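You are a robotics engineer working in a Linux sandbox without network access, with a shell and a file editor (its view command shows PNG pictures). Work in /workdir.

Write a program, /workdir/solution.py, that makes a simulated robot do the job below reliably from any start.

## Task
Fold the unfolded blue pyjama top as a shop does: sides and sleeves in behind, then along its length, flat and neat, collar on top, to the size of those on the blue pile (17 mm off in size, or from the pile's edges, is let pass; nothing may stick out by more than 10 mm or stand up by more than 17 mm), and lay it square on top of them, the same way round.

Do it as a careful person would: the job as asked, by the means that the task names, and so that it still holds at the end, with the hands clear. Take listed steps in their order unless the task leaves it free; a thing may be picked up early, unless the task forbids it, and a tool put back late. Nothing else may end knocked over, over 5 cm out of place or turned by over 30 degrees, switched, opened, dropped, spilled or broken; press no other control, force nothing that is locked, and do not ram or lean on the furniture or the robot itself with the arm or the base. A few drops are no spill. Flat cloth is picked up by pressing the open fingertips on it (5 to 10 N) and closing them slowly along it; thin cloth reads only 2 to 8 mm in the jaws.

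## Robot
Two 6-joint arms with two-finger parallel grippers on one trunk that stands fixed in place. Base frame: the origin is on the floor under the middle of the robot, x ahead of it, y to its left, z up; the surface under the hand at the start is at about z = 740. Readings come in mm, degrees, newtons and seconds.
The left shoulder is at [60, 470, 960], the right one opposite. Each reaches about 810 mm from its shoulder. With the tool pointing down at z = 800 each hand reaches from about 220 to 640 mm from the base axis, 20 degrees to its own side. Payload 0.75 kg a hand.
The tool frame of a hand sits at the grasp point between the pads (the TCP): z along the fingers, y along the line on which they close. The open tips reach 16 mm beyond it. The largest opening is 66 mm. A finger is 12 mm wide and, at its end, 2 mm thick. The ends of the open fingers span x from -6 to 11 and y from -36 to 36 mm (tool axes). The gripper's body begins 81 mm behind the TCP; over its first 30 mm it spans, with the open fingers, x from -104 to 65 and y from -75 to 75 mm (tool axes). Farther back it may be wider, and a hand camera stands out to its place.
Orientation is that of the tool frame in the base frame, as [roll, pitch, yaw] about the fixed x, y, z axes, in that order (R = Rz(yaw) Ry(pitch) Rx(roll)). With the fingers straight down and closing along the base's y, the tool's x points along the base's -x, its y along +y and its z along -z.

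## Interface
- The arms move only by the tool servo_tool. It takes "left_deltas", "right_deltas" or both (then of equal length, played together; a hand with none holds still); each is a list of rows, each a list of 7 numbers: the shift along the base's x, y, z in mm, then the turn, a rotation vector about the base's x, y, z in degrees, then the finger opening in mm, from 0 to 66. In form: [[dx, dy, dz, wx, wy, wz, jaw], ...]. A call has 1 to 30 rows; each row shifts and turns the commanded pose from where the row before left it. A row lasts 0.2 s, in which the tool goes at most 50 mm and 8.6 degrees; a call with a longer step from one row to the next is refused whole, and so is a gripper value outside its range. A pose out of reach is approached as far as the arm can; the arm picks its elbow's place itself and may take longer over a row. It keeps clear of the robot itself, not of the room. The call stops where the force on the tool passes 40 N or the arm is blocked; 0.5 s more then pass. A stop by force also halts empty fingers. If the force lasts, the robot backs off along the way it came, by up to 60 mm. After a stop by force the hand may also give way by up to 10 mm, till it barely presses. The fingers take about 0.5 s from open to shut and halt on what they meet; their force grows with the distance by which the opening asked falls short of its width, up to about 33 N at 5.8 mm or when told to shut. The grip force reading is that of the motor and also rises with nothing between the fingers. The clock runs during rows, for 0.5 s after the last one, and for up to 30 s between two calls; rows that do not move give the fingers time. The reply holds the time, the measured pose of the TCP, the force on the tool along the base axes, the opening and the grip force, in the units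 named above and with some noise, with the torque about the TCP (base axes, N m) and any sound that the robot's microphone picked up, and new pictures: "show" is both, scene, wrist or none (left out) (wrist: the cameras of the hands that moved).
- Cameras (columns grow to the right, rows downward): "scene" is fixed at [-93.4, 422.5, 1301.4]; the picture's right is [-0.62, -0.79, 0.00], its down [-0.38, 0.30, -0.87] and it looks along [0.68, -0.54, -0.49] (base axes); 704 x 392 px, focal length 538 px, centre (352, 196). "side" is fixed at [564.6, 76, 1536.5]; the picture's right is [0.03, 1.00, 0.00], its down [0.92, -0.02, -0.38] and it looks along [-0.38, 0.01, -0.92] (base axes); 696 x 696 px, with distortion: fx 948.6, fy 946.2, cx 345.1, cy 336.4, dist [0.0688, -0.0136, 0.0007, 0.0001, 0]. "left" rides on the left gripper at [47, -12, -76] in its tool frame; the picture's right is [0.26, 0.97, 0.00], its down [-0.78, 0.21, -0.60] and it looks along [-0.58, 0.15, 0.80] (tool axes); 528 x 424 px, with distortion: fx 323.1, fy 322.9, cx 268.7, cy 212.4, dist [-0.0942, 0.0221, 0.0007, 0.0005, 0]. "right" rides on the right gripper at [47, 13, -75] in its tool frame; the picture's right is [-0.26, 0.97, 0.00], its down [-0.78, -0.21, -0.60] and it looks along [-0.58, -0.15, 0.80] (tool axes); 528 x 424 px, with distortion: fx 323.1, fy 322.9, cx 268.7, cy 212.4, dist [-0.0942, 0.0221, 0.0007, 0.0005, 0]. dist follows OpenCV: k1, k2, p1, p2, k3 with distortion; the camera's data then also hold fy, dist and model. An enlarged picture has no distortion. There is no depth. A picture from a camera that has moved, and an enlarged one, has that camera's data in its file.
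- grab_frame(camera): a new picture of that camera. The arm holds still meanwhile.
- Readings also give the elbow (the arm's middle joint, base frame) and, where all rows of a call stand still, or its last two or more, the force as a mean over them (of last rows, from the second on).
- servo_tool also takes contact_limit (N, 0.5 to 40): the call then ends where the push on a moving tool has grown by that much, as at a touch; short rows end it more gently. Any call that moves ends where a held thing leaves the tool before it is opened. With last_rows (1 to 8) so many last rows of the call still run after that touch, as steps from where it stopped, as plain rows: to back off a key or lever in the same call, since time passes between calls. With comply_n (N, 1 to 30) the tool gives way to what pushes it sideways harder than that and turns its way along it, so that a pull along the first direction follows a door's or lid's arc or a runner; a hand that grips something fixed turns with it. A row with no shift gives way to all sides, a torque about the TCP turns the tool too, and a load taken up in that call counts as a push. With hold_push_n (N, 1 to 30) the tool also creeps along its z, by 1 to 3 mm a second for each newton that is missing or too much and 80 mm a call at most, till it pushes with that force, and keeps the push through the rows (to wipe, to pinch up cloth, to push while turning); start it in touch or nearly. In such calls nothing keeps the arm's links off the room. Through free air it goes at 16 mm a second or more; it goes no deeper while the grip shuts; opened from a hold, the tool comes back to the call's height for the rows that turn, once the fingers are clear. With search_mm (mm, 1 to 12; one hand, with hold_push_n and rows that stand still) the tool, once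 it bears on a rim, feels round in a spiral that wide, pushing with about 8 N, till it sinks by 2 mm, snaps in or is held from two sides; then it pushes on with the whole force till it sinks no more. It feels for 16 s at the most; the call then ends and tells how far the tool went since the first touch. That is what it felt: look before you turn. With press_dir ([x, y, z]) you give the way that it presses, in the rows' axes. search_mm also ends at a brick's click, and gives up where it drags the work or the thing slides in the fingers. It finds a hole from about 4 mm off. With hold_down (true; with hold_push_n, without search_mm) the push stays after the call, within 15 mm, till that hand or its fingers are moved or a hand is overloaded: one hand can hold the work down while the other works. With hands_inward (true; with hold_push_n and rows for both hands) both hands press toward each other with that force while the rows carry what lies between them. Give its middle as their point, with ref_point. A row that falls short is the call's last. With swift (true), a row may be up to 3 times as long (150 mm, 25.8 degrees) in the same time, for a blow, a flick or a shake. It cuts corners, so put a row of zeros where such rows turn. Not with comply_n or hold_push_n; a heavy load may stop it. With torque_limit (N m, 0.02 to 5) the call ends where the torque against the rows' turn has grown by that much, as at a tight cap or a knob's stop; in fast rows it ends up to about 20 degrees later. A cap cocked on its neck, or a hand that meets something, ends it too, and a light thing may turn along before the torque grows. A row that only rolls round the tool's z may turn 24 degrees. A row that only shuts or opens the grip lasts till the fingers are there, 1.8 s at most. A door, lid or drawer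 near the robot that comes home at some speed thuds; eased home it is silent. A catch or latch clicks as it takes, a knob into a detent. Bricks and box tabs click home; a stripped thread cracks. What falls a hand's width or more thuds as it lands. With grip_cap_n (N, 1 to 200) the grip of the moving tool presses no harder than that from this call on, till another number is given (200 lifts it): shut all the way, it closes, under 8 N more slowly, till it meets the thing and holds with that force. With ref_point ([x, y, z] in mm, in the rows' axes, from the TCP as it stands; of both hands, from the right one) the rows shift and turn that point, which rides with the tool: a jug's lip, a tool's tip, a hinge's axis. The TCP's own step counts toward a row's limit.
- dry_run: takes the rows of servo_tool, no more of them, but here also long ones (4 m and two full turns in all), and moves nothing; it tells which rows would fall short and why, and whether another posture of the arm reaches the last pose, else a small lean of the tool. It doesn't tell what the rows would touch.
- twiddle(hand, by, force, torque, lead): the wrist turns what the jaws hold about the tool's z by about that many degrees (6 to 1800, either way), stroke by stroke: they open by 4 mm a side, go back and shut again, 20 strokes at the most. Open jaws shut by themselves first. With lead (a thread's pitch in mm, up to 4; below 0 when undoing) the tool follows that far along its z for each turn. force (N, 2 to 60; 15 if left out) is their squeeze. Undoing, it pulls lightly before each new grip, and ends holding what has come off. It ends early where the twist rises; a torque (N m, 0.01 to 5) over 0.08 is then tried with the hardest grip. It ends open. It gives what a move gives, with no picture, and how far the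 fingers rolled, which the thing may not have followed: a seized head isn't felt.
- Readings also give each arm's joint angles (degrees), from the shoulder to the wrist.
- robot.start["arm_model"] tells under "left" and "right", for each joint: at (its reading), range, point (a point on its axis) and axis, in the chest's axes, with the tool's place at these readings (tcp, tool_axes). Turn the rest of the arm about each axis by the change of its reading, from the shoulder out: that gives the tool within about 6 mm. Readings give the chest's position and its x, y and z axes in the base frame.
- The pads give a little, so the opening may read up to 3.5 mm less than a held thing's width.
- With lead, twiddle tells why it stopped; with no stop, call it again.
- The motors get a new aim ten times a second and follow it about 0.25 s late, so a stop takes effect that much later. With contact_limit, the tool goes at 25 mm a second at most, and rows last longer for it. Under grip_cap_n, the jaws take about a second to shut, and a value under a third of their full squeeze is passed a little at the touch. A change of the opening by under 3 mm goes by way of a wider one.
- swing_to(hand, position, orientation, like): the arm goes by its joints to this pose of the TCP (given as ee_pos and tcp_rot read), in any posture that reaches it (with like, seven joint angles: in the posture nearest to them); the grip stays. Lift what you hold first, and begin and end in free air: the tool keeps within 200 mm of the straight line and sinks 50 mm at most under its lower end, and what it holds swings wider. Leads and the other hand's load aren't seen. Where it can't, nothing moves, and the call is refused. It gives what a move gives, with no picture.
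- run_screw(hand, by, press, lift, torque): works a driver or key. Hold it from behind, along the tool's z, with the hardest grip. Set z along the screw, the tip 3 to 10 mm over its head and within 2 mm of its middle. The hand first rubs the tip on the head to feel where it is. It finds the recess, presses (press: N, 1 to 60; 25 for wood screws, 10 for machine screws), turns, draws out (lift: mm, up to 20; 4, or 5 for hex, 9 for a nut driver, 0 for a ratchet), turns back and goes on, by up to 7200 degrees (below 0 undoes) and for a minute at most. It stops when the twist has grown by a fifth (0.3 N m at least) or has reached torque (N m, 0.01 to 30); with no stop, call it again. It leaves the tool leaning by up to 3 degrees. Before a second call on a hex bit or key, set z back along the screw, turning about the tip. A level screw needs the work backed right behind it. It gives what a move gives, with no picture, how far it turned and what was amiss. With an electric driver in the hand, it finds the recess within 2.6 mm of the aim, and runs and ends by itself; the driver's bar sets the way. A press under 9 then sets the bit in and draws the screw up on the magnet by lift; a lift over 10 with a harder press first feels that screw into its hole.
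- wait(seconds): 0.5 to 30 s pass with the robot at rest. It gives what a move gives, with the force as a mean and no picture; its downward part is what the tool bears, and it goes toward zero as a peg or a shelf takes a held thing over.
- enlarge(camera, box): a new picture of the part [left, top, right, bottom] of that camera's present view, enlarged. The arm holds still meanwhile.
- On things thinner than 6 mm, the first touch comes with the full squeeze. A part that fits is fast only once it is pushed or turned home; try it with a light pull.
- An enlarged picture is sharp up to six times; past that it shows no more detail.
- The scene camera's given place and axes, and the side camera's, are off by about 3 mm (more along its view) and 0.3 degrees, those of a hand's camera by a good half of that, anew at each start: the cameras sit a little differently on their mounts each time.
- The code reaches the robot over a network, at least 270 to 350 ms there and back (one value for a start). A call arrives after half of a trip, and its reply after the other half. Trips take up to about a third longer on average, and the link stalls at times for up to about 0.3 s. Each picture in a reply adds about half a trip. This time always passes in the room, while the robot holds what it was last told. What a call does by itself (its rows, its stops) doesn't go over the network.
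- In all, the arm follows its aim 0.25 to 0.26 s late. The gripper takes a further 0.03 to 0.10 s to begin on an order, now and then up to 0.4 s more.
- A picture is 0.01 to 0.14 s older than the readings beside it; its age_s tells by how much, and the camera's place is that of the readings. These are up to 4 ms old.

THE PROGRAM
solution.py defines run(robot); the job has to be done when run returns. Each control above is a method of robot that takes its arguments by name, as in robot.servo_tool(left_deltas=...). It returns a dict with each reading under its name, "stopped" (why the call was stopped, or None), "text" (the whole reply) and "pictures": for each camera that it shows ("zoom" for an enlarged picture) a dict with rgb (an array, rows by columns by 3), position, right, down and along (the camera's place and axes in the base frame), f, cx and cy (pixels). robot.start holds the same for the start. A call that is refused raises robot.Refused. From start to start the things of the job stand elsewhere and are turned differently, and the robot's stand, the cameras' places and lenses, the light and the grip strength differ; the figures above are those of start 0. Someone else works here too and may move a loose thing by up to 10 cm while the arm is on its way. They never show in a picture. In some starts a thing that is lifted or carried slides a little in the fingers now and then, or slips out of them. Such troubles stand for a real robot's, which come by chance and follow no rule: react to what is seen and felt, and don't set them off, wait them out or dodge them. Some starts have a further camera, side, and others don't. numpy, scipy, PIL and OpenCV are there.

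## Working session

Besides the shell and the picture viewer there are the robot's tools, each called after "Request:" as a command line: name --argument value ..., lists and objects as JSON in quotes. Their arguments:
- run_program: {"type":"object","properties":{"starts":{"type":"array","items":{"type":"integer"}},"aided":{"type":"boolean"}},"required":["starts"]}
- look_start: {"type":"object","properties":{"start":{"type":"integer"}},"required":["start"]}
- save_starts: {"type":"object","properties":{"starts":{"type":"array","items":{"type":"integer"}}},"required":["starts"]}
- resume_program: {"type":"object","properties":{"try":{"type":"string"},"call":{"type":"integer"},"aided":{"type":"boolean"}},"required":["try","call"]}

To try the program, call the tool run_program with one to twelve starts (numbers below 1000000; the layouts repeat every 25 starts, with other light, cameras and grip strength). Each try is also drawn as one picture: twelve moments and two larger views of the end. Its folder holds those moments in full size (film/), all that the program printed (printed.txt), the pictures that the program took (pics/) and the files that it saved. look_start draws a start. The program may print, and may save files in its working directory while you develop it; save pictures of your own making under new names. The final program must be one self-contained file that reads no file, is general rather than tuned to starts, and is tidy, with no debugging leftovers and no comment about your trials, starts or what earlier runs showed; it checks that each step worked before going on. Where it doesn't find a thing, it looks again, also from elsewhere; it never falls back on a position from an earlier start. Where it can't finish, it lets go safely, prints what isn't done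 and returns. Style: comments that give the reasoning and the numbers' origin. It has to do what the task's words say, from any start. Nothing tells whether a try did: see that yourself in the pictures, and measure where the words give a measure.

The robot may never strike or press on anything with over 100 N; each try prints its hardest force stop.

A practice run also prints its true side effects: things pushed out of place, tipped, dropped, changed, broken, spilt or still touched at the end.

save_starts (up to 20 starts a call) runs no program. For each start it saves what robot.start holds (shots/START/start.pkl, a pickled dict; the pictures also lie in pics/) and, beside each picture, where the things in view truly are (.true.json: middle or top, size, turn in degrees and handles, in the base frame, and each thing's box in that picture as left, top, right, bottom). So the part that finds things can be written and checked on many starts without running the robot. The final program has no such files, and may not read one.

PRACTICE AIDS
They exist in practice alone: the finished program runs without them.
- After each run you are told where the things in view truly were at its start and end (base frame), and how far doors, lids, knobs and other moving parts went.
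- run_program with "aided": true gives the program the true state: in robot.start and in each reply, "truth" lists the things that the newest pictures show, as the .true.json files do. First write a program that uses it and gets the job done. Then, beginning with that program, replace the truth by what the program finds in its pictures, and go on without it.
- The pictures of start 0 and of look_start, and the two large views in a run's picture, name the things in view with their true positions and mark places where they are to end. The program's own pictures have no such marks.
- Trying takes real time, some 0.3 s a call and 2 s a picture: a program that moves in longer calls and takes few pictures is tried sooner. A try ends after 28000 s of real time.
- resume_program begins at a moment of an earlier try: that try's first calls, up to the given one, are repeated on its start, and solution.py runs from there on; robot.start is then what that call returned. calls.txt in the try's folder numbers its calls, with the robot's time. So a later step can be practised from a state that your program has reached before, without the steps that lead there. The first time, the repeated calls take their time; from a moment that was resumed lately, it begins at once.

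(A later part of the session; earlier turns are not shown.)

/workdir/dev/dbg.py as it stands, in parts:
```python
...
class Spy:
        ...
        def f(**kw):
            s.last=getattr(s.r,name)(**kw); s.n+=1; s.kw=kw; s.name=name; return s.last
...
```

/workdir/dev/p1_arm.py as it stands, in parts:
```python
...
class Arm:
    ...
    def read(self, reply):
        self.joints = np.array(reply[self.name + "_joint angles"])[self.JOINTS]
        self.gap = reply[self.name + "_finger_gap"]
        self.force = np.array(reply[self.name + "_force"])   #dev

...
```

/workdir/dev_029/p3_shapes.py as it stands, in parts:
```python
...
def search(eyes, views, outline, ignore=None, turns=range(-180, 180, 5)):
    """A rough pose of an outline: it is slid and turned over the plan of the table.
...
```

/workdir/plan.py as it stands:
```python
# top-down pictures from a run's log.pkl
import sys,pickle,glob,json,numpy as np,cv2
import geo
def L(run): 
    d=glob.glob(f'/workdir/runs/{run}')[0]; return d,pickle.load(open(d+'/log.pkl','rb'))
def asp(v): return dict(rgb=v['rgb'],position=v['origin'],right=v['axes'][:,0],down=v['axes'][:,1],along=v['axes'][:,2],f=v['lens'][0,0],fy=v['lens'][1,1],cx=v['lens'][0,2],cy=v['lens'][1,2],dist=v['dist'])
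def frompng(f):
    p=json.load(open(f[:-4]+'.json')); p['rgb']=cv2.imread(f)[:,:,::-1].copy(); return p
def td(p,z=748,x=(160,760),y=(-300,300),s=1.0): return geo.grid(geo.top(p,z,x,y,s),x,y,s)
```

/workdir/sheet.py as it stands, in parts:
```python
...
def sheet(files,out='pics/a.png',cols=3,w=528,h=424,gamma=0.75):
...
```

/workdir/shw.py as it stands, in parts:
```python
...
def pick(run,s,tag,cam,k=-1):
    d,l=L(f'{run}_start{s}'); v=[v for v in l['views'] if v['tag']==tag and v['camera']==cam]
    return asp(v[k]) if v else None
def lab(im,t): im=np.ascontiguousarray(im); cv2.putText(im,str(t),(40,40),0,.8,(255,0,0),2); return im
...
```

View /workdir/runs/033_start850/film.png

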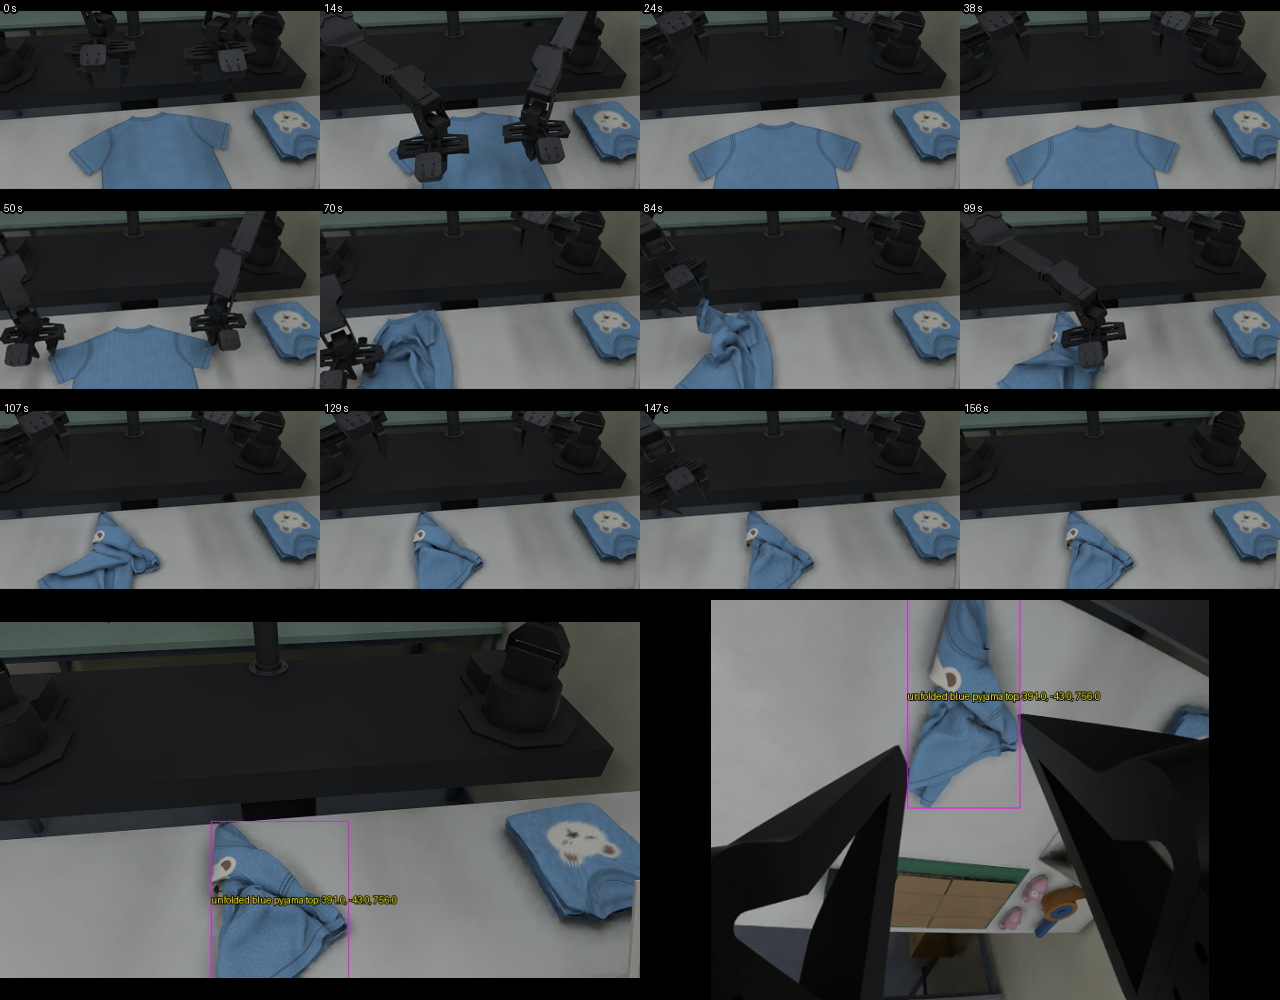

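```bash
cd /workdir && cut -c1-200 runs/033_start850/log.txt | sed -n 1,27p | grep -v truth; cat > t_gap.py <<'E'
import glob,re,numpy as np
E=[];H=[]
for d in sorted(glob.glob('runs/0[12][0-9]_start*')+glob.glob('runs/03*_start*')):
    try: L=open(d+'/log.txt').read().split('\n')
    except: continue
    e={'l':[],'r':[]}; first=None; 
    for i,x in enumerate(L):
        if re.search(r' (reach|slide) \|',x) and first is None:
            for h,g in re.findall(r'\| ([lr]) \[[^|]*gap=(-?[\d.]+)',x): e[h].append(float(g))
        if re.search(r' close \|',x) and first is None:
            first=dict(re.findall(r'\| ([lr]) \[[^|]*gap=(-?[\d.]+)',x)); nxt=[y for y in L[i+1:i+5] if 'letgo' in y]
    if first and e['l'] and len(first)==2:
        for h in 'lr':
            if e[h]: H.append((float(first[h]),np.median(e[h]),max(e[h]),d[5:],h,bool(nxt)))
H.sort()
print(len(H)); 
for r in H[:28]: print(r)
print(np.percentile([r[0] for r in H],[1,5,25,50,75,95,99])); print('empty med',np.percentile([r[1] for r in H],[0,5,50,95,100]),'max',np.percentile([r[2] for r in H],[50,95,99,100]))
E
python3 t_gap.py
```

```text
#1 2.3s rt4 calibrate calibrate | l [ 271.8  118.4 1149.4] e=[ 1.8  3.4 -0.6] F=[-2.8  5.6 -5.7] gap=66.1 | r [ 272.3 -164.7 1147.7] e=[ 2.3  0.3 -2.3] F=[-0.2  0.  -3.2] gap=66.1
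#2 5.3s rt9 calibrate calibrate | l [330.5 132.3 859.4] e=[ 0.5 -2.7 -0.6] F=[ 0.  -0.9  1.6] gap=66.1 | r [ 329.2 -185.8  859.1] e=[-0.8 -0.8 -0.9] F=[0.5 0.6 2. ] gap=66.1
#3 7.7s rt13 calibrate calibrate | l [429.1 133.6 899.9] e=[-0.9 -1.4 -0.1] F=[-5.   4.2 -1.6] gap=66.1 | r [ 430.1 -185.8  896.5] e=[ 0.1 -0.8 -3.5] F=[-5.9 -3.5 -1. ] gap=66.1
top [667.   79.5   6.6   0.1   0.1] 1.0 0.013100436681222707 739.8463348440798 ['scene', 'right', 'left', 'side']
#4 11.1s rt17 look_down_on pile0 | l [ 342.2  381.5 1119.1] e=[ 2.2  1.5 -0.9] F=[-0.2 -0.2 -2.3] gap=66.1
pile [358.5 479.    4.4  -0.4] [0.7922077922077922, 0.7207792207792207]
#5 14.4s rt24 slide reach | l [477.7 176.2 808.4] e=[-2.2  2.7 -1.5] F=[-4.   3.1  0.2] gap=0.0 | r [505.1 -53.1 812.7] e=[-1.3  1.8  2.9] F=[-2.3 -2.7  0.5] gap=0.0
  misplaced 0.0
#6 16.5s rt28 slide reach | l [479.  174.4 748.7] e=[-0.9  0.9 -1.2] F=[-2.4  3.1  1.4] gap=0.0 | r [505.9 -55.4 751.4] e=[-0.5 -0.5  1.6] F=[-5.5 -4.5  0.5] gap=0.0
#7 20.2s rt56 slide slide | l [531.3  94.7 742.4] e=[ 51.4 -78.9  -7.5] F=[-7.4  5.3  5.5] gap=0.0 | r [ 529.5 -134.   741.7] e=[ 23.1 -79.   -8.1] F=[4.7 5.6 6.6] gap=0.0
#8 21.6s rt68 slide slide | l [532.8  89.6 802.6] e=[ 1.5 -5.1  0.2] F=[-2.   1.2 -2.5] gap=0.0 | r [ 527.3 -136.5  809.2] e=[-2.3 -2.5  7.4] F=[-0.4 -0.8 -3. ] gap=0.0
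#9 24.4s rt74 survey survey0 | l [ 333.2  192.1 1022. ] e=[3.2 2.1 2. ] F=[ 3.7 -1.7  0.1] gap=66.1 | r [ 333.5 -189.6 1019.6] e=[ 3.5  0.4 -0.4] F=[2.7 2.9 1.1] gap=65.7
top? [706.7 -24.8  -1.5   0.1   0.1] 0.94 0.01
  hem end [-5.8  3.6  1.   0.  -0. ]
#11 28.4s rt84 slide reach | l [621.  117.3 808.1] e=[-1.1 -0.2 -1.8] F=[-6.5  4.4  0.6] gap=0.0 | r [ 621.2 -157.8  808.9] e=[ 1.4  0.7 -1. ] F=[-7.5 -3.8  0. ] gap=0.0
  misplaced 0.0
#12 30.4s rt88 slide reach | l [624.1 119.  751.6] e=[2.  1.5 1.7] F=[-5.   4.3  1.5] gap=0.0 | r [ 620.8 -158.1  751.8] e=[1.  0.4 1.9] F=[0.4 0.6 1.4] gap=0.0
#13 33.0s rt108 slide slide | l [637.9 113.3 745.2] e=[15.8 -4.2 -4.7] F=[-7.6  5.3  5.8] gap=0.0 | r [ 635.2 -160.1  744.2] e=[15.4 -1.6 -5.7] F=[-8.1 -3.6  6.2] gap=0.0
#14 34.5s rt120 slide slide | l [638.3 115.2 811.3] e=[0.3 1.9 6.1] F=[ 2.4 -2.2 -2.6] gap=0.0 | r [ 637.1 -160.8  803. ] e=[ 1.9 -0.7 -1.2] F=[-1.1 -0.3 -2.4] gap=0.0
#15 37.5s rt127 survey survey0 | l [ 330.8  186.9 1009.4] e=[  0.8  -3.1 -10.6] F=[ 4.5 -2.9  1. ] gap=65.7 | r [ 330.8 -187.  1021.4] e=[0.8 3.  1.4] F=[3.2 3.1 1. ] gap=66.1
top? [715.6 -24.5  -0.5   0.1   0.1] 1.0 0.01
squared [715.6 -24.5  -0.5   0.1   0.1] [714.7 -25.    0.    0.1   0.1]
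388
(0.0, np.float64(0.0), 0.0, '011_start124', 'r', False)
(0.4, np.float64(0.0), 0.0, '029_start761', 'r', True)
(0.6, np.float64(0.0), 0.0, '024_start637', 'r', True)
(0.8, np.float64(0.0), 0.0, '029_start756', 'r', True)
(0.9, np.float64(0.0), 0.0, '026_start679', 'r', True)
(1.0, np.float64(0.0), 0.0, '015_start223', 'r', False)
(1.0, np.float64(0.0), 0.0, '017_start301', 'r', True)
(1.1, np.float64(0.0), 0.0, '011_start120', 'r', False)
(1.1, np.float64(0.0), 0.0, '033_start850', 'r', True)
(1.2, np.float64(0.0), 0.0, '011_start101', 'r', False)
(1.2, np.float64(0.0), 0.0, '015_start210', 'r', False)
(1.3, np.float64(0.0), 0.0, '026_start675', 'l', False)
(1.5, np.float64(0.0), 0.0, '033_start850', 'l', True)
(1.6, np.float64(0.0), 0.0, '021_start550', 'l', True)
(1.6, np.float64(0.0), 0.0, '028_start730', 'r', False)
(1.6, np.float64(0.0), 0.0, '033_start852', 'r', False)
(1.7, np.float64(0.0), 0.0, '011_start107', 'l', False)
(1.7, np.float64(0.0), 0.0, '022_start575', 'r', False)
(1.7, np.float64(0.0), 0.0, '024_start638', 'l', False)
(1.7, np.float64(0.0), 0.0, '032_start826', 'r', False)
(1.8, np.float64(0.0), 0.0, '018_start401', 'l', True)
(1.8, np.float64(0.0), 0.0, '021_start563', 'r', True)
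(1.8, np.float64(0.0), 0.0, '024_start631', 'l', False)
(1.8, np.float64(0.0), 0.0, '024_start642', 'l', False)
(1.8, np.float64(0.0), 0.0, '024_start642', 'r', False)
(1.8, np.float64(0.0), 0.0, '029_start753', 'r', False)
(1.8, np.float64(0.0), 0.0, '030_start783', 'l', False)
(1.9, np.float64(0.0), 0.0, '010_start107', 'r', False)
[0.887 1.735 2.2   2.4   2.6   2.8   2.9  ]
empty med [0. 0. 0. 0. 0.] max [ 0.     0.    65.813 66.   ]
```

```bash
cd /workdir && cat dev/p4_motion.py && sed -n 1,164p dev/p1_arm.py | head -100; cat ev.py pv.py
```

```text
# ---------------------------------------------------------------- moving

class Rig:
    """The robot with its two arms and its eyes."""

    def __init__(self, robot):
        self.robot = robot
        self.left, self.right = Arm("left", robot.start), Arm("right", robot.start)
        self.arms = [self.left, self.right]
        self.eyes = Eyes(robot.start, {arm.name: arm for arm in self.arms})

    def take(self, reply):
        if "left_joint angles" in reply:
            for arm in self.arms:
                arm.read(reply)
        return self.eyes.views(reply)

    def grab(self, *cameras):
        return [view for camera in cameras if camera in self.eyes.cameras
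                for view in self.take(self.robot.grab_frame(camera=camera))]

    @staticmethod
    def paths(ways, pace):
        """One pose a row through each arm's waypoints (tip, axes, jaw); the arms pass them together."""
        paths = {arm: [] for arm in ways}
        now = {arm: (*arm.aim, arm.jaw) for arm in ways}
        for k in range(max(len(way) for way in ways.values())):
            goals = {arm: way[min(k, len(way) - 1)] for arm, way in ways.items()}
            goals = {arm: (tip, arm.within_reach(tip, axes), jaw) for arm, (tip, axes, jaw) in goals.items()}
            spins = {arm: turn_of(goals[arm][1] @ now[arm][1].T) for arm in ways}
            count = int(np.ceil(max(max(np.linalg.norm(goals[arm][0] - now[arm][0]) / pace,
                                        np.linalg.norm(spins[arm]) / 7.0, 1.0) for arm in ways) - 0.05))
            for arm, (tip, _, jaw) in goals.items():
                tip0, axes0, jaw0 = now[arm]
                paths[arm] += [(tip0 + (tip - tip0) * s, turn(spins[arm] * s) @ axes0, jaw)
                               for s in np.arange(1, count + 1) / count]
            now = goals
        return paths

    @staticmethod
    def check(reply, arms):
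        if reply["stopped"]:
            for arm in arms:
                arm.reset_command()
            raise Stopped("a move was stopped: " + reply["stopped"])

    def move(self, ways, pace=42.0, show="none", rest=0, gain=0.5):
        """Go through the waypoints at pace mm a row, rest for some rows, and give the views asked for."""
        swift = pace > 50.0
        paths = {arm: path + path[-1:] * rest for arm, path in self.paths(ways, pace).items()}
        rows = {arm: arm.rows(path, 3.0 if swift else 1.0) for arm, path in paths.items()}
        count = len(next(iter(rows.values())))
        for first in range(0, count, 30):
            reply = self.robot.servo_tool(show=show if first + 30 >= count else "none", swift=swift,
                                          **{arm.name + "_deltas": r[first:first + 30] for arm, r in rows.items()})
            views = self.take(reply)
            self.check(reply, ways)
        for arm in ways if gain else ():
            arm.learn(gain)
        return views

    def press(self, paths, force):
        """Follow paths of (tip, axes, jaw), one pose a row, while the tools press down with this force.

        Only the steps from each path's first pose on count, so the hands go on from where they are.
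        """
        rows = {}
        for arm, path in paths.items():
            tcps = [tip - TIP * axes[:, 2] for tip, axes, _ in path]
            rows[arm.name + "_deltas"] = [[*(tcps[k] - tcps[k - 1]).tolist(), *turn_of(path[k][1] @ path[k - 1][1].T).tolist(),
                                           float(path[k][2])] for k in range(1, len(path))]
            arm.command = (arm.command[0] + tcps[-1] - tcps[0], path[-1][1] @ path[0][1].T @ arm.command[1])
            arm.jaw = float(path[-1][2])
        reply = self.robot.servo_tool(hold_push_n=force, press_dir=[0, 0, -1], show="none", **rows)
        self.take(reply)
        self.check(reply, paths)
        for arm, path in paths.items():
            # The robot has sunk the command by itself: some 1.5 mm for each newton, the joints being soft.
            arm.drag[1], arm.unsure = 1.0, True
            arm.command[0][2] = arm.forward(arm.joints + arm.lead(arm.joints))[0][2] - 1.5 * force
            arm.aim = arm.pose()
"""Fold a pyjama top as a shop does, and lay it on the pile.

The top lies on its front, its collar toward the robot. It is slid straight, each side is folded
onto its back by the cuff, and the shoulders are laid over the hem, which brings the collar on top,
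pointing away as on the pile. One hand then takes it by its side and draws it onto the pile.
Every step is aimed by the cameras and checked by them or by the jaws. Units are mm and degrees.
"""
import numpy as np
import cv2
from scipy.spatial.transform import Rotation

UP = np.array([0.0, 0.0, 1.0])
TIP = 16.0            # the fingertips reach this far beyond the TCP
WIDE_OPEN = 66.0


class Trouble(Exception):
    """A step that could not be done; the text says which."""


class Stopped(Trouble):
    """The robot ended a move early: it met something, or what it held has left the fingers."""


def turn(rotvec_deg):
    return Rotation.from_rotvec(rotvec_deg, degrees=True).as_matrix()


def turn_of(matrix):
    return Rotation.from_matrix(matrix).as_rotvec(degrees=True)


def heading(angle_deg):
    """The level unit vector with this angle from the base's x."""
    return np.array([np.cos(np.radians(angle_deg)), np.sin(np.radians(angle_deg)), 0.0])


def angle_of(vector):
    return float(np.degrees(np.arctan2(vector[1], vector[0])))


def wrap(angle_deg):
    return (angle_deg + 180.0) % 360.0 - 180.0


def tool(yaw=0.0, lean=0.0, toward=0.0):
    """Tool axes: fingers down and closing along y, turned by yaw, then the tips leaned toward a heading."""
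    return turn(lean * heading(toward - 90.0)) @ turn(yaw * UP) @ np.diag([-1.0, 1.0, -1.0])


class Arm:
    """One arm: its kinematics, the errors of its readings, and the command it was last given.

    The motors' readings are off by a fixed angle in each joint, which the
    calibration finds. All planning is in true poses of the point between the
    fingertips; this class turns those into the rows of servo_tool.
    """

    JOINTS = [0, 1, 3, 4, 5, 6]     # the third entry of the readings is a dummy
    HAND = 216.0                    # from the wrist's joint to the fingertips, by the arm's model
    REACH = 586.0                   # of the wrist: 606 stretched, but the shoulder's range ends before that
    # The joints' response in free air: friction leaves each LAG degrees behind its command, and the
    # arm's weight adds SAG. Both grow with each mm that the hand reaches out from the joint.
    LAG = np.array([0.15, 0.34, 0.44, 0.08, 0.22, 0.17])
    LAG_PER_MM = np.array([0.0, 0.0016, 0.0, 0.0, 0.0, 0.0])
    SAG = np.array([0.0, 0.2, -0.36, 0.0, 0.0, 0.0])
    SAG_PER_MM = np.array([0.0, 0.0032, 0.0, 0.003, 0.0, 0.0])

    def __init__(self, name, start):
        self.name = name
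        self.side = 1.0 if name == "left" else -1.0
        model, chest = start["arm_model"][name], np.array(start["chest position"])
        self.at = np.array(model["at"])[self.JOINTS]
        axis = np.array(model["axis"])[self.JOINTS]
        self.axis = axis / np.linalg.norm(axis, axis=1)[:, None]
        self.point = np.array(model["point"])[self.JOINTS] + chest
        self.limits = np.array(model["range"])[self.JOINTS].T
        self.tcp0 = np.array(model["tcp"]) + chest
        self.axes0 = Rotation.from_matrix(np.array(model["tool_axes"]).T).as_matrix()
        self.shoulder = self.point[1]
        self.offset = np.zeros(6)       # true joint angles less read ones
        self.drag = np.zeros(6)         # -1..1: the way each joint last moved
        self.jaw = WIDE_OPEN
        self.read(start)
        self.reset_command()

    def forward(self, joints):
        """TCP, tool axes and Jacobian (mm and degrees per degree)."""
        rot, shift, axes, points = np.eye(3), np.zeros(3), [], []
        for axis, point, step in zip(self.axis, self.point, turn(self.axis * (joints - self.at)[:, None])):
            axes.append(rot @ axis)
            points.append(rot @ point + shift)
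            shift = shift + rot @ (point - step @ point)
            rot = rot @ step
        tcp, axes = rot @ self.tcp0 + shift, np.array(axes)
        return tcp, rot @ self.axes0, np.vstack([np.radians(np.cross(axes, tcp - np.array(points))).T, axes.T])

    def inverse(self, tcp, axes, joints):
        """Joint angles for a pose, by damped Newton steps from a guess; for one out of reach, the best that were met."""
        weight = np.array([1.0, 1.0, 1.0, 3.0, 3.0, 3.0])     # a degree counts as 3 mm, the hand being 200 mm long
# ev.py run starts: packet on the table and on the pile, top-down in their own frames
from pv import *
import re
def num(run,s,word):
    ls=[l for l in open(f'runs/{run}_start{s}/log.txt') if l.startswith(word+' [')]
    return np.array(ls[-1][ls[-1].index('[')+1:ls[-1].index(']')].split(),float) if ls else None
def truepile(run,s):
    d,l=L(f'{run}_start{s}'); t=[t for n,g,t in l['truths'] if t['name'].startswith('folded') and t['centre'][2]>765]
    return np.r_[t[-1]['centre'][:2],t[-1]['yaw']+90] if t else pilepose(s)
if __name__=='__main__':
    run=sys.argv[1]; a=[]; b=[]
    for s in sys.argv[2:]:
        p=pick(run,s,'pile1','left'); q=pick(run,s,'survey2','left'); pk=num(run,s,'packet')
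        if p is None: continue
        a.append(lab(own(q,pk,765,r=(160,135)),s)); b.append(lab(own(p,truepile(run,s),800,r=(160,135)),s))
    n=min(5,len(a)); ims=[]
    for i in range(0,len(a),n):
        for r in (a,b): ims+=r[i:i+n]+[np.zeros((9,9,3),'u1')]*(n-len(r[i:i+n]))
    sheet(ims,cols=n,w=300,h=355)
from shw import *
from tmpl import truth
def own(p,pose,z,r=(150,130),s=.5):
    U,V=np.meshgrid(np.arange(r[0],-r[0],-s),np.arange(r[1],-r[1],-s),indexing='ij')
    c,sn=np.cos(np.radians(pose[2])),np.sin(np.radians(pose[2]))
    P=np.stack([pose[0]+U*c-V*sn,pose[1]+U*sn+V*c,np.full_like(U,z)],-1)
    uv,d=geo.proj(p,P); im=cv2.remap(p['rgb'],uv[...,0].astype('f4'),uv[...,1].astype('f4'),cv2.INTER_LINEAR)
    cv2.rectangle(im,(int((r[1]-94.5)/s),int((r[0]-114.5)/s)),(int((r[1]+94.5)/s),int((r[0]+114.5)/s)),(255,255,0),1)
    return im
def pilepose(s):
    t=truth(int(s)%25)[1][0]; return np.r_[t['centre'][:2],t['yaw']+90]
if __name__=='__main__':
    ims=[]
    for k in (0,1):
      for s in (107,110,124):
        ims.append(lab(own(pick('009',s,'pile0','left',k),pilepose(s),776),s))
    sheet(ims,cols=3,w=440,h=508)
```

```bash
cd /workdir && cat shw.py && python3 - <<'E'
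from pv import *
import glob
d,l=L('033_start850')
print([(i,p[0],p[1],p[2]) if isinstance(p,tuple) else type(p) for i,p in enumerate(l['pics'])][:3] if 'pics' in l else l.keys())
ims=[]
for tag,k in (('hover',0),('survey1',0),('hover',1),('survey1',1),('hover',2),('survey1',2)):
    p=pick('033',850,tag,'right',k)
    if p is not None: ims.append(lab(p['rgb'].copy(),f'{tag}{k}'))
sheet(ims,cols=3,w=500,h=402)
E
```

```text
# shw.py run tag camera starts...: top-down pictures
import sys
from plan import *; from sheet import sheet
def pick(run,s,tag,cam,k=-1):
    d,l=L(f'{run}_start{s}'); v=[v for v in l['views'] if v['tag']==tag and v['camera']==cam]
    return asp(v[k]) if v else None
def lab(im,t): im=np.ascontiguousarray(im); cv2.putText(im,str(t),(40,40),0,.8,(255,0,0),2); return im
if __name__=='__main__':
    run,tag,cam=sys.argv[1:4]; ims=[]
    for s in sys.argv[4:]:
        for c in cam.split(','):
            p=pick(run,s,tag,c.upper().lower())
            if p: ims.append(lab(td(p,z=750,s=1.1,x=(190,740),y=(-220,220)) if c.islower() else p['rgb'],s))
    sheet(ims,cols=min(4,len(ims)) if cam.islower() else 3,**(dict(w=400,h=500) if cam.islower() else {}))
dict_keys(['joints', 'truths', 'errors', 'certainty', 'cast', 'extra', 'views'])
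```

View /workdir/pics/a.png

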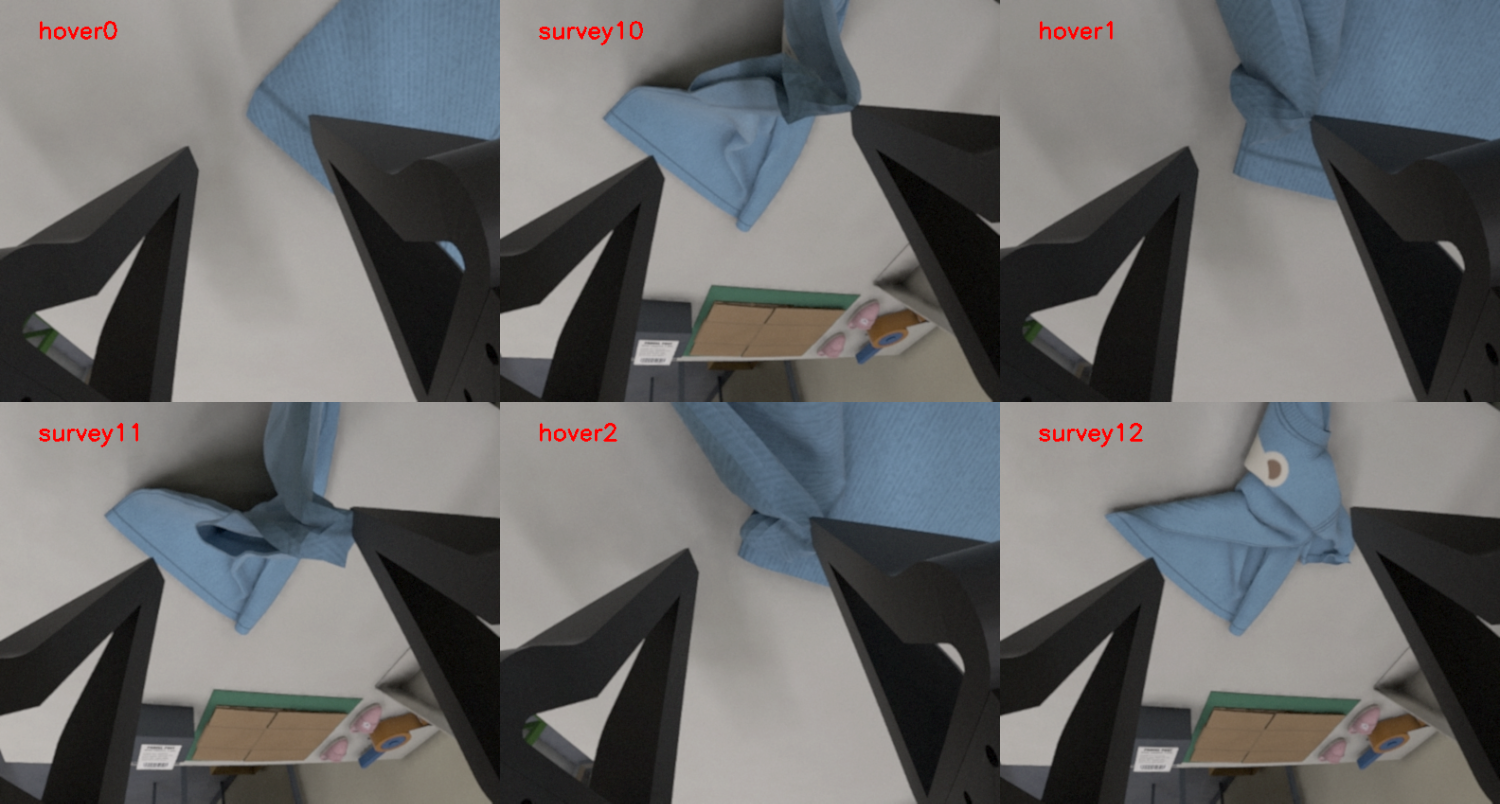

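```bash
cd /workdir && cat > t_snag.py <<'E'
import glob,re,numpy as np
np.set_printoptions(precision=2,suppress=True,linewidth=200)
P=re.compile(r'\| ([lr]) \[([^\]]*)\] e=\[([^\]]*)\] F=\[([^\]]*)\] gap=(-?[\d.]+)')
def hands(x): return {h:(np.array(p.split(),float),np.array(e.split(),float),np.array(f.split(),float),float(g)) for h,p,e,f,g in P.findall(x)}
R=[];names=[]
for d in sorted(glob.glob('runs/0[123][0-9]_start*')):
    if d[5:8]<'014': continue
    try: L=open(d+'/log.txt').read().split('\n')
    except: continue
    C=[x for x in L if x.startswith('#')]
    # snags: cloth high while all hands are open
    gaps={'l':66,'r':66}
    for i,x in enumerate(L):
        if x.startswith('#'):
            cur=x
            for h,v in hands(x).items(): gaps[h]=v[3]
        m=re.search(r'top ([\d.]+) open',x)
        if m and min(gaps.values())>20 and float(m[1])>(790 if not re.search(r'stack|pile|pat|put_down|open3|t_\d|inspect|survey2|hover|down|press|up2|sweep|open2',cur) else 850): print(d[5:],cur[:50],m[1]); break
    k=[i for i,x in enumerate(C) if ' close |' in x]
    if not k: continue
    k=k[0]; a,b,c=hands(C[k-2]),hands(C[k-1]),hands(C[k])
    for h in c:
        if h in a and h in b: R.append([c[h][3],h=='r',a[h][0][2],b[h][0][2],c[h][0][2],b[h][2][2],c[h][2][2],*(b[h][0]-a[h][0])[:2]*[1,1 if h=='l' else -1],*(c[h][0]-b[h][0])[:2]*[1,1 if h=='l' else -1]]); names.append(d[5:]+h)
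R=np.array(R); print('gap right zdown zpress zclose Fp Fc dxp dyp dxc dyc'); print(R.mean(0)); print(R.std(0)); print(np.corrcoef(R.T)[0])
for i in np.argsort(R[:,0])[:14]: print(names[i],R[i])
E
python3 t_snag.py
```

```text
015_start216 #60 130.7s rt691 carry up3 | l [365.8 567.6 873.5] 824.0
017_start301 #59 131.7s rt907 carry_fold up3 | l [224.1 351.9 8 837.0
017_start310 #53 121.1s rt819 carry_fold up3 | l [230.5 381.5 8 839.0
017_start318 #53 117.3s rt836 carry_fold up3 | l [217.7 363.3 8 845.0
018_start407 #50 116.3s rt815 carry open3 | l [319.3 506.5 878. 894.0
020_start525 #57 136.1s rt1147 treat t_p | l [340.6 540.  845.5 820.0
020_start526 #57 133.0s rt1142 treat t_o | l [279.1 485.7 845.4 817.0
020_start527 #63 148.6s rt1232 treat t_i | l [324.5 416.4 843.1 819.0
020_start528 #69 157.8s rt1278 treat t_i | l [342.8 380.9 841.4 818.0
020_start531 #57 130.6s rt1032 treat t_p | l [349.6 463.5 842.6 824.0
020_start533 #57 133.1s rt1069 treat t_o | l [380.6 468.1 843.1 819.0
020_start534 #46 105.4s rt816 let_go letgo | l [459.5  61.7 756 791.0
020_start536 #57 130.7s rt1123 treat t_i | l [347.2 382.5 844.5 819.0
020_start538 #60 140.5s rt1205 treat t_o | l [341.7 503.6 842.3 830.0
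020_start542 #60 138.1s rt1093 treat t_o | l [333.1 509.6 844.9 820.0
021_start555 #65 137.8s rt721 put_down open3 | l [314.3 506.4 8 872.0
023_start617 #42 92.0s rt584 clear_hands clear | l [213.2  52.9 812.0
030_start776 #42 97.3s rt662 fold_side open | l [ 521.6  145.7  831.0
032_start826 #53 112.7s rt594 clear_hands clear | l [291.8   3. 796.0
033_start850 #26 58.2s rt342 fold_side open | l [352.4 -83.6 75 810.0
gap right zdown zpress zclose Fp Fc dxp dyp dxc dyc
[  2.34   0.5  745.6  740.92 740.99   8.54   7.84   1.31  -0.75   0.14 -16.93]
[0.35 0.5  1.56 1.3  1.26 2.03 1.35 1.25 0.98 1.87 1.47]
[ 1.   -0.1   0.    0.01  0.03  0.05 -0.04  0.01 -0.02 -0.13  0.12]
029_start761r [  0.4   1.  745.9 740.4 740.8   8.2  11.6   0.1   0.1   2.8 -17.8]
024_start637r [  0.6   1.  743.8 740.8 740.5   7.7   7.1   4.5  -1.9   1.1 -17.7]
029_start756r [  0.8   1.  744.7 739.8 739.6   7.6   9.6  -0.1  -0.2   1.4 -16.8]
026_start679r [  0.9   1.  744.7 739.7 739.5   7.5   5.6   1.1  -0.3  -1.7 -16.5]
015_start223r [  1.    1.  747.8 741.2 740.3  11.3  10.9  -0.1   0.5  -0.6 -17.6]
017_start301r [  1.    1.  747.1 742.4 742.2  10.4   7.7   1.6   0.4  -1.6 -15.6]
033_start850r [  1.1   1.  742.7 741.6 741.3   6.8   7.9   3.7  -2.2   3.  -17.4]
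015_start210r [  1.2   1.  749.3 742.2 741.8  12.9  10.1  -0.3   0.7   3.2 -18.1]
026_start675l [  1.3   0.  747.4 739.2 740.2  10.7   7.5   0.7  -0.2  -1.9 -14.4]
033_start850l [  1.5   0.  744.9 741.1 741.6   8.4   6.8   0.3  -0.8  -1.7 -15.8]
028_start730r [  1.6   1.  745.9 740.8 740.8   7.3   6.9   2.9  -0.    2.  -17.6]
021_start550l [  1.6   0.  746.6 740.6 741.3   9.7   8.1   0.3  -0.2   0.3 -17.9]
033_start852r [  1.6   1.  745.3 738.6 738.6   8.3   7.7  -0.3   0.2   0.9 -17.6]
022_start575r [  1.7   1.  743.2 742.5 742.6   9.1   8.1   1.4   0.1  -0.3 -15.7]
```

```bash
cd /workdir && for r in "018_start407 #50" "021_start555 #65" "030_start776 #42"; do set -- $r; echo == $1; grep -B4 -A6 "^$2 " runs/$1/log.txt | cut -c1-170; done
```

```text
== 018_start407
#48 112.7s rt773 carry lay3 | l [324.4 475.7 808.8] e=[-1.3  1.3  3.7] F=[ 0.5 -0.3  2. ] gap=7.4
   truth [[357, 494, 794], [415, 366, 788], [300, 460, 808], [357, 468, 796]] neck [413.0, 454.0, 783.0] top 844.0 open 0.25
#49 114.8s rt797 carry open3 | l [316.6 493.5 807.7] e=[-3.9 -0.3  2.6] F=[-1.8 -1.4  0.6] gap=49.9
   truth [[346, 521, 785], [413, 395, 788], [297, 474, 810], [351, 493, 794]] neck [411.0, 478.0, 783.0] top 833.0 open 0.26
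#50 116.3s rt815 carry open3 | l [319.3 506.5 878.7] e=[1.9 1.2 3.7] F=[ 0.1 -0.6 -2.3] gap=49.9
   truth [[340, 550, 847], [407, 448, 788], [302, 492, 857], [347, 524, 840]] neck [398.0, 528.0, 805.0] top 894.0 open 0.22
#51 118.9s rt850 look_down_on pile1 | l [ 328.5  372.6 1118.5] e=[ 7.  -5.5 -1.5] F=[-2.2  0.5 -2.7] gap=65.7
   truth [[334, 455, 1058], [262, 466, 874], [372, 463, 861], [306, 449, 787]] neck [381.0, 525.0, 781.0] top 1126.0 open 0.15
   truth [[347, 454, 1061], [282, 480, 874], [360, 464, 860], [298, 442, 788]] neck [380.0, 524.0, 779.0] top 1126.0 open 0.15
placed [  0.8  -3.6  -2.1 203.8 165.4] cov 0.75
#53 124.6s rt910 do_job pat | l [351.3 464.7 862.4] e=[-3.9 -0.1  1.3] F=[ 1.6  0.5 -1.8] gap=59.8
== 021_start555
#63 134.8s rt686 put_down lay3 | l [308.2 480.8 798.6] e=[-11.2   8.8   2.8] F=[ 0.  -1.9  2. ] gap=7.4
   truth [[326, 511, 790], [394, 378, 788], [295, 474, 795], [285, 488, 808]] neck [397.0, 464.0, 783.0] top 824.0 open 0.26
#64 136.4s rt707 put_down open3 | l [298.  492.4 799. ] e=[-14.7   1.5   3.2] F=[-1.4 -2.3  1. ] gap=49.8
   truth [[314, 528, 781], [391, 401, 787], [289, 483, 801], [268, 511, 796]] neck [393.0, 485.0, 783.0] top 822.0 open 0.27
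#65 137.8s rt721 put_down open3 | l [314.3 506.4 870.9] e=[5.8 4.3 5. ] F=[ 0.  -0.6 -2.6] gap=49.9
   truth [[325, 549, 839], [391, 431, 787], [305, 497, 846], [287, 522, 863]] neck [393.0, 516.0, 792.0] top 872.0 open 0.24
#66 140.2s rt752 look_down_on pile1 | l [ 353.5  348.6 1109.5] e=[ 33.  -30.2 -10.5] F=[-4.1  1.9 -3.7] gap=65.9
   truth [[318, 428, 1054], [391, 453, 868], [388, 407, 825], [401, 449, 848]] neck [374.0, 486.0, 789.0] top 1114.0 open 0.11
#67 144.0s rt786 pat_flat t_0 | l [278.3 461.7 852.7] e=[-25.2  -4.6   8.9] F=[ 0.6 -0.1  1.7] gap=29.9
   truth [[239, 469, 785], [332, 482, 792], [372, 396, 806], [361, 409, 841]] neck [371.0, 485.0, 790.0] top 862.0 open 0.19
#68 146.6s rt810 pat_flat t_0 | l [293.2 463.6 849.3] e=[-10.3  -2.6   5.5] F=[-0.3 -0.5 -3. ] gap=29.9
== 030_start776
   TEXT left hand out of reach, approached as far as the arm can: row 12 (row 12: joint 2, 6 at its end (1 is at the shoulder); short by 10.0 mm and 2.0 degrees)
   truth [[648, 56, 957], [727, -122, 756], [465, 43, 750], [483, -27, 760]] neck [375.0, -2.0, 742.0] top 986.0 open 0.4
#41 94.6s rt636 fold_side over | l [ 631.1   36.6 1055.2] e=[-17.1  44.3 296.9] F=[-0.8  1.9 -2.8] gap=2.2
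   truth [[644, 58, 1040], [746, 66, 773], [536, 50, 761], [551, -27, 763]] neck [451.0, 11.0, 742.0] top 1054.0 open 0.25
#42 97.3s rt662 fold_side open | l [ 521.6  145.7 1233.3] e=[-126.7  165.4  475. ] F=[ 1.1  0.2 -1. ] gap=30.3
   TEXT left hand out of reach, approached as far as the arm can: row 9 (row 9: joint 6 at its end (1 is at the shoulder); short by 24.0 mm and 9.0 degrees)
   truth [[707, 72, 743], [726, 21, 742], [542, 53, 749], [550, -23, 756]] neck [451.0, 11.0, 742.0] top 831.0 open 0.29
#43 99.5s rt665 fold_side open | l [ 553.1   92.7 1264.4] e=[ 223.1 -127.3  364.4] F=[-3.7  4.2 -1.7] gap=65.9
   TEXT left hand out of reach, approached as far as the arm can: row 5 (row 5: joint 2, 3, 6 at its end (1 is at the shoulder); short by 20.0 mm and 7.0 degrees)
#44 100.6s rt668 survey survey1 | l [ 553.3   95.  1258.5] e=[223.3 -95.  238.5] F=[-4.1  3.8 -2.6] gap=65.9 | r [ 329.8 -189.9 1021.8] e=[-0.2  0.1  1.8] F=[-0.6  0.1  1
   TEXT left hand out of reach, approached as far as the arm can: row 1 (row 1: joint 2, 3, 6 at its end (1 is at the shoulder); short by 10.0 mm and 8.0 degrees)
```

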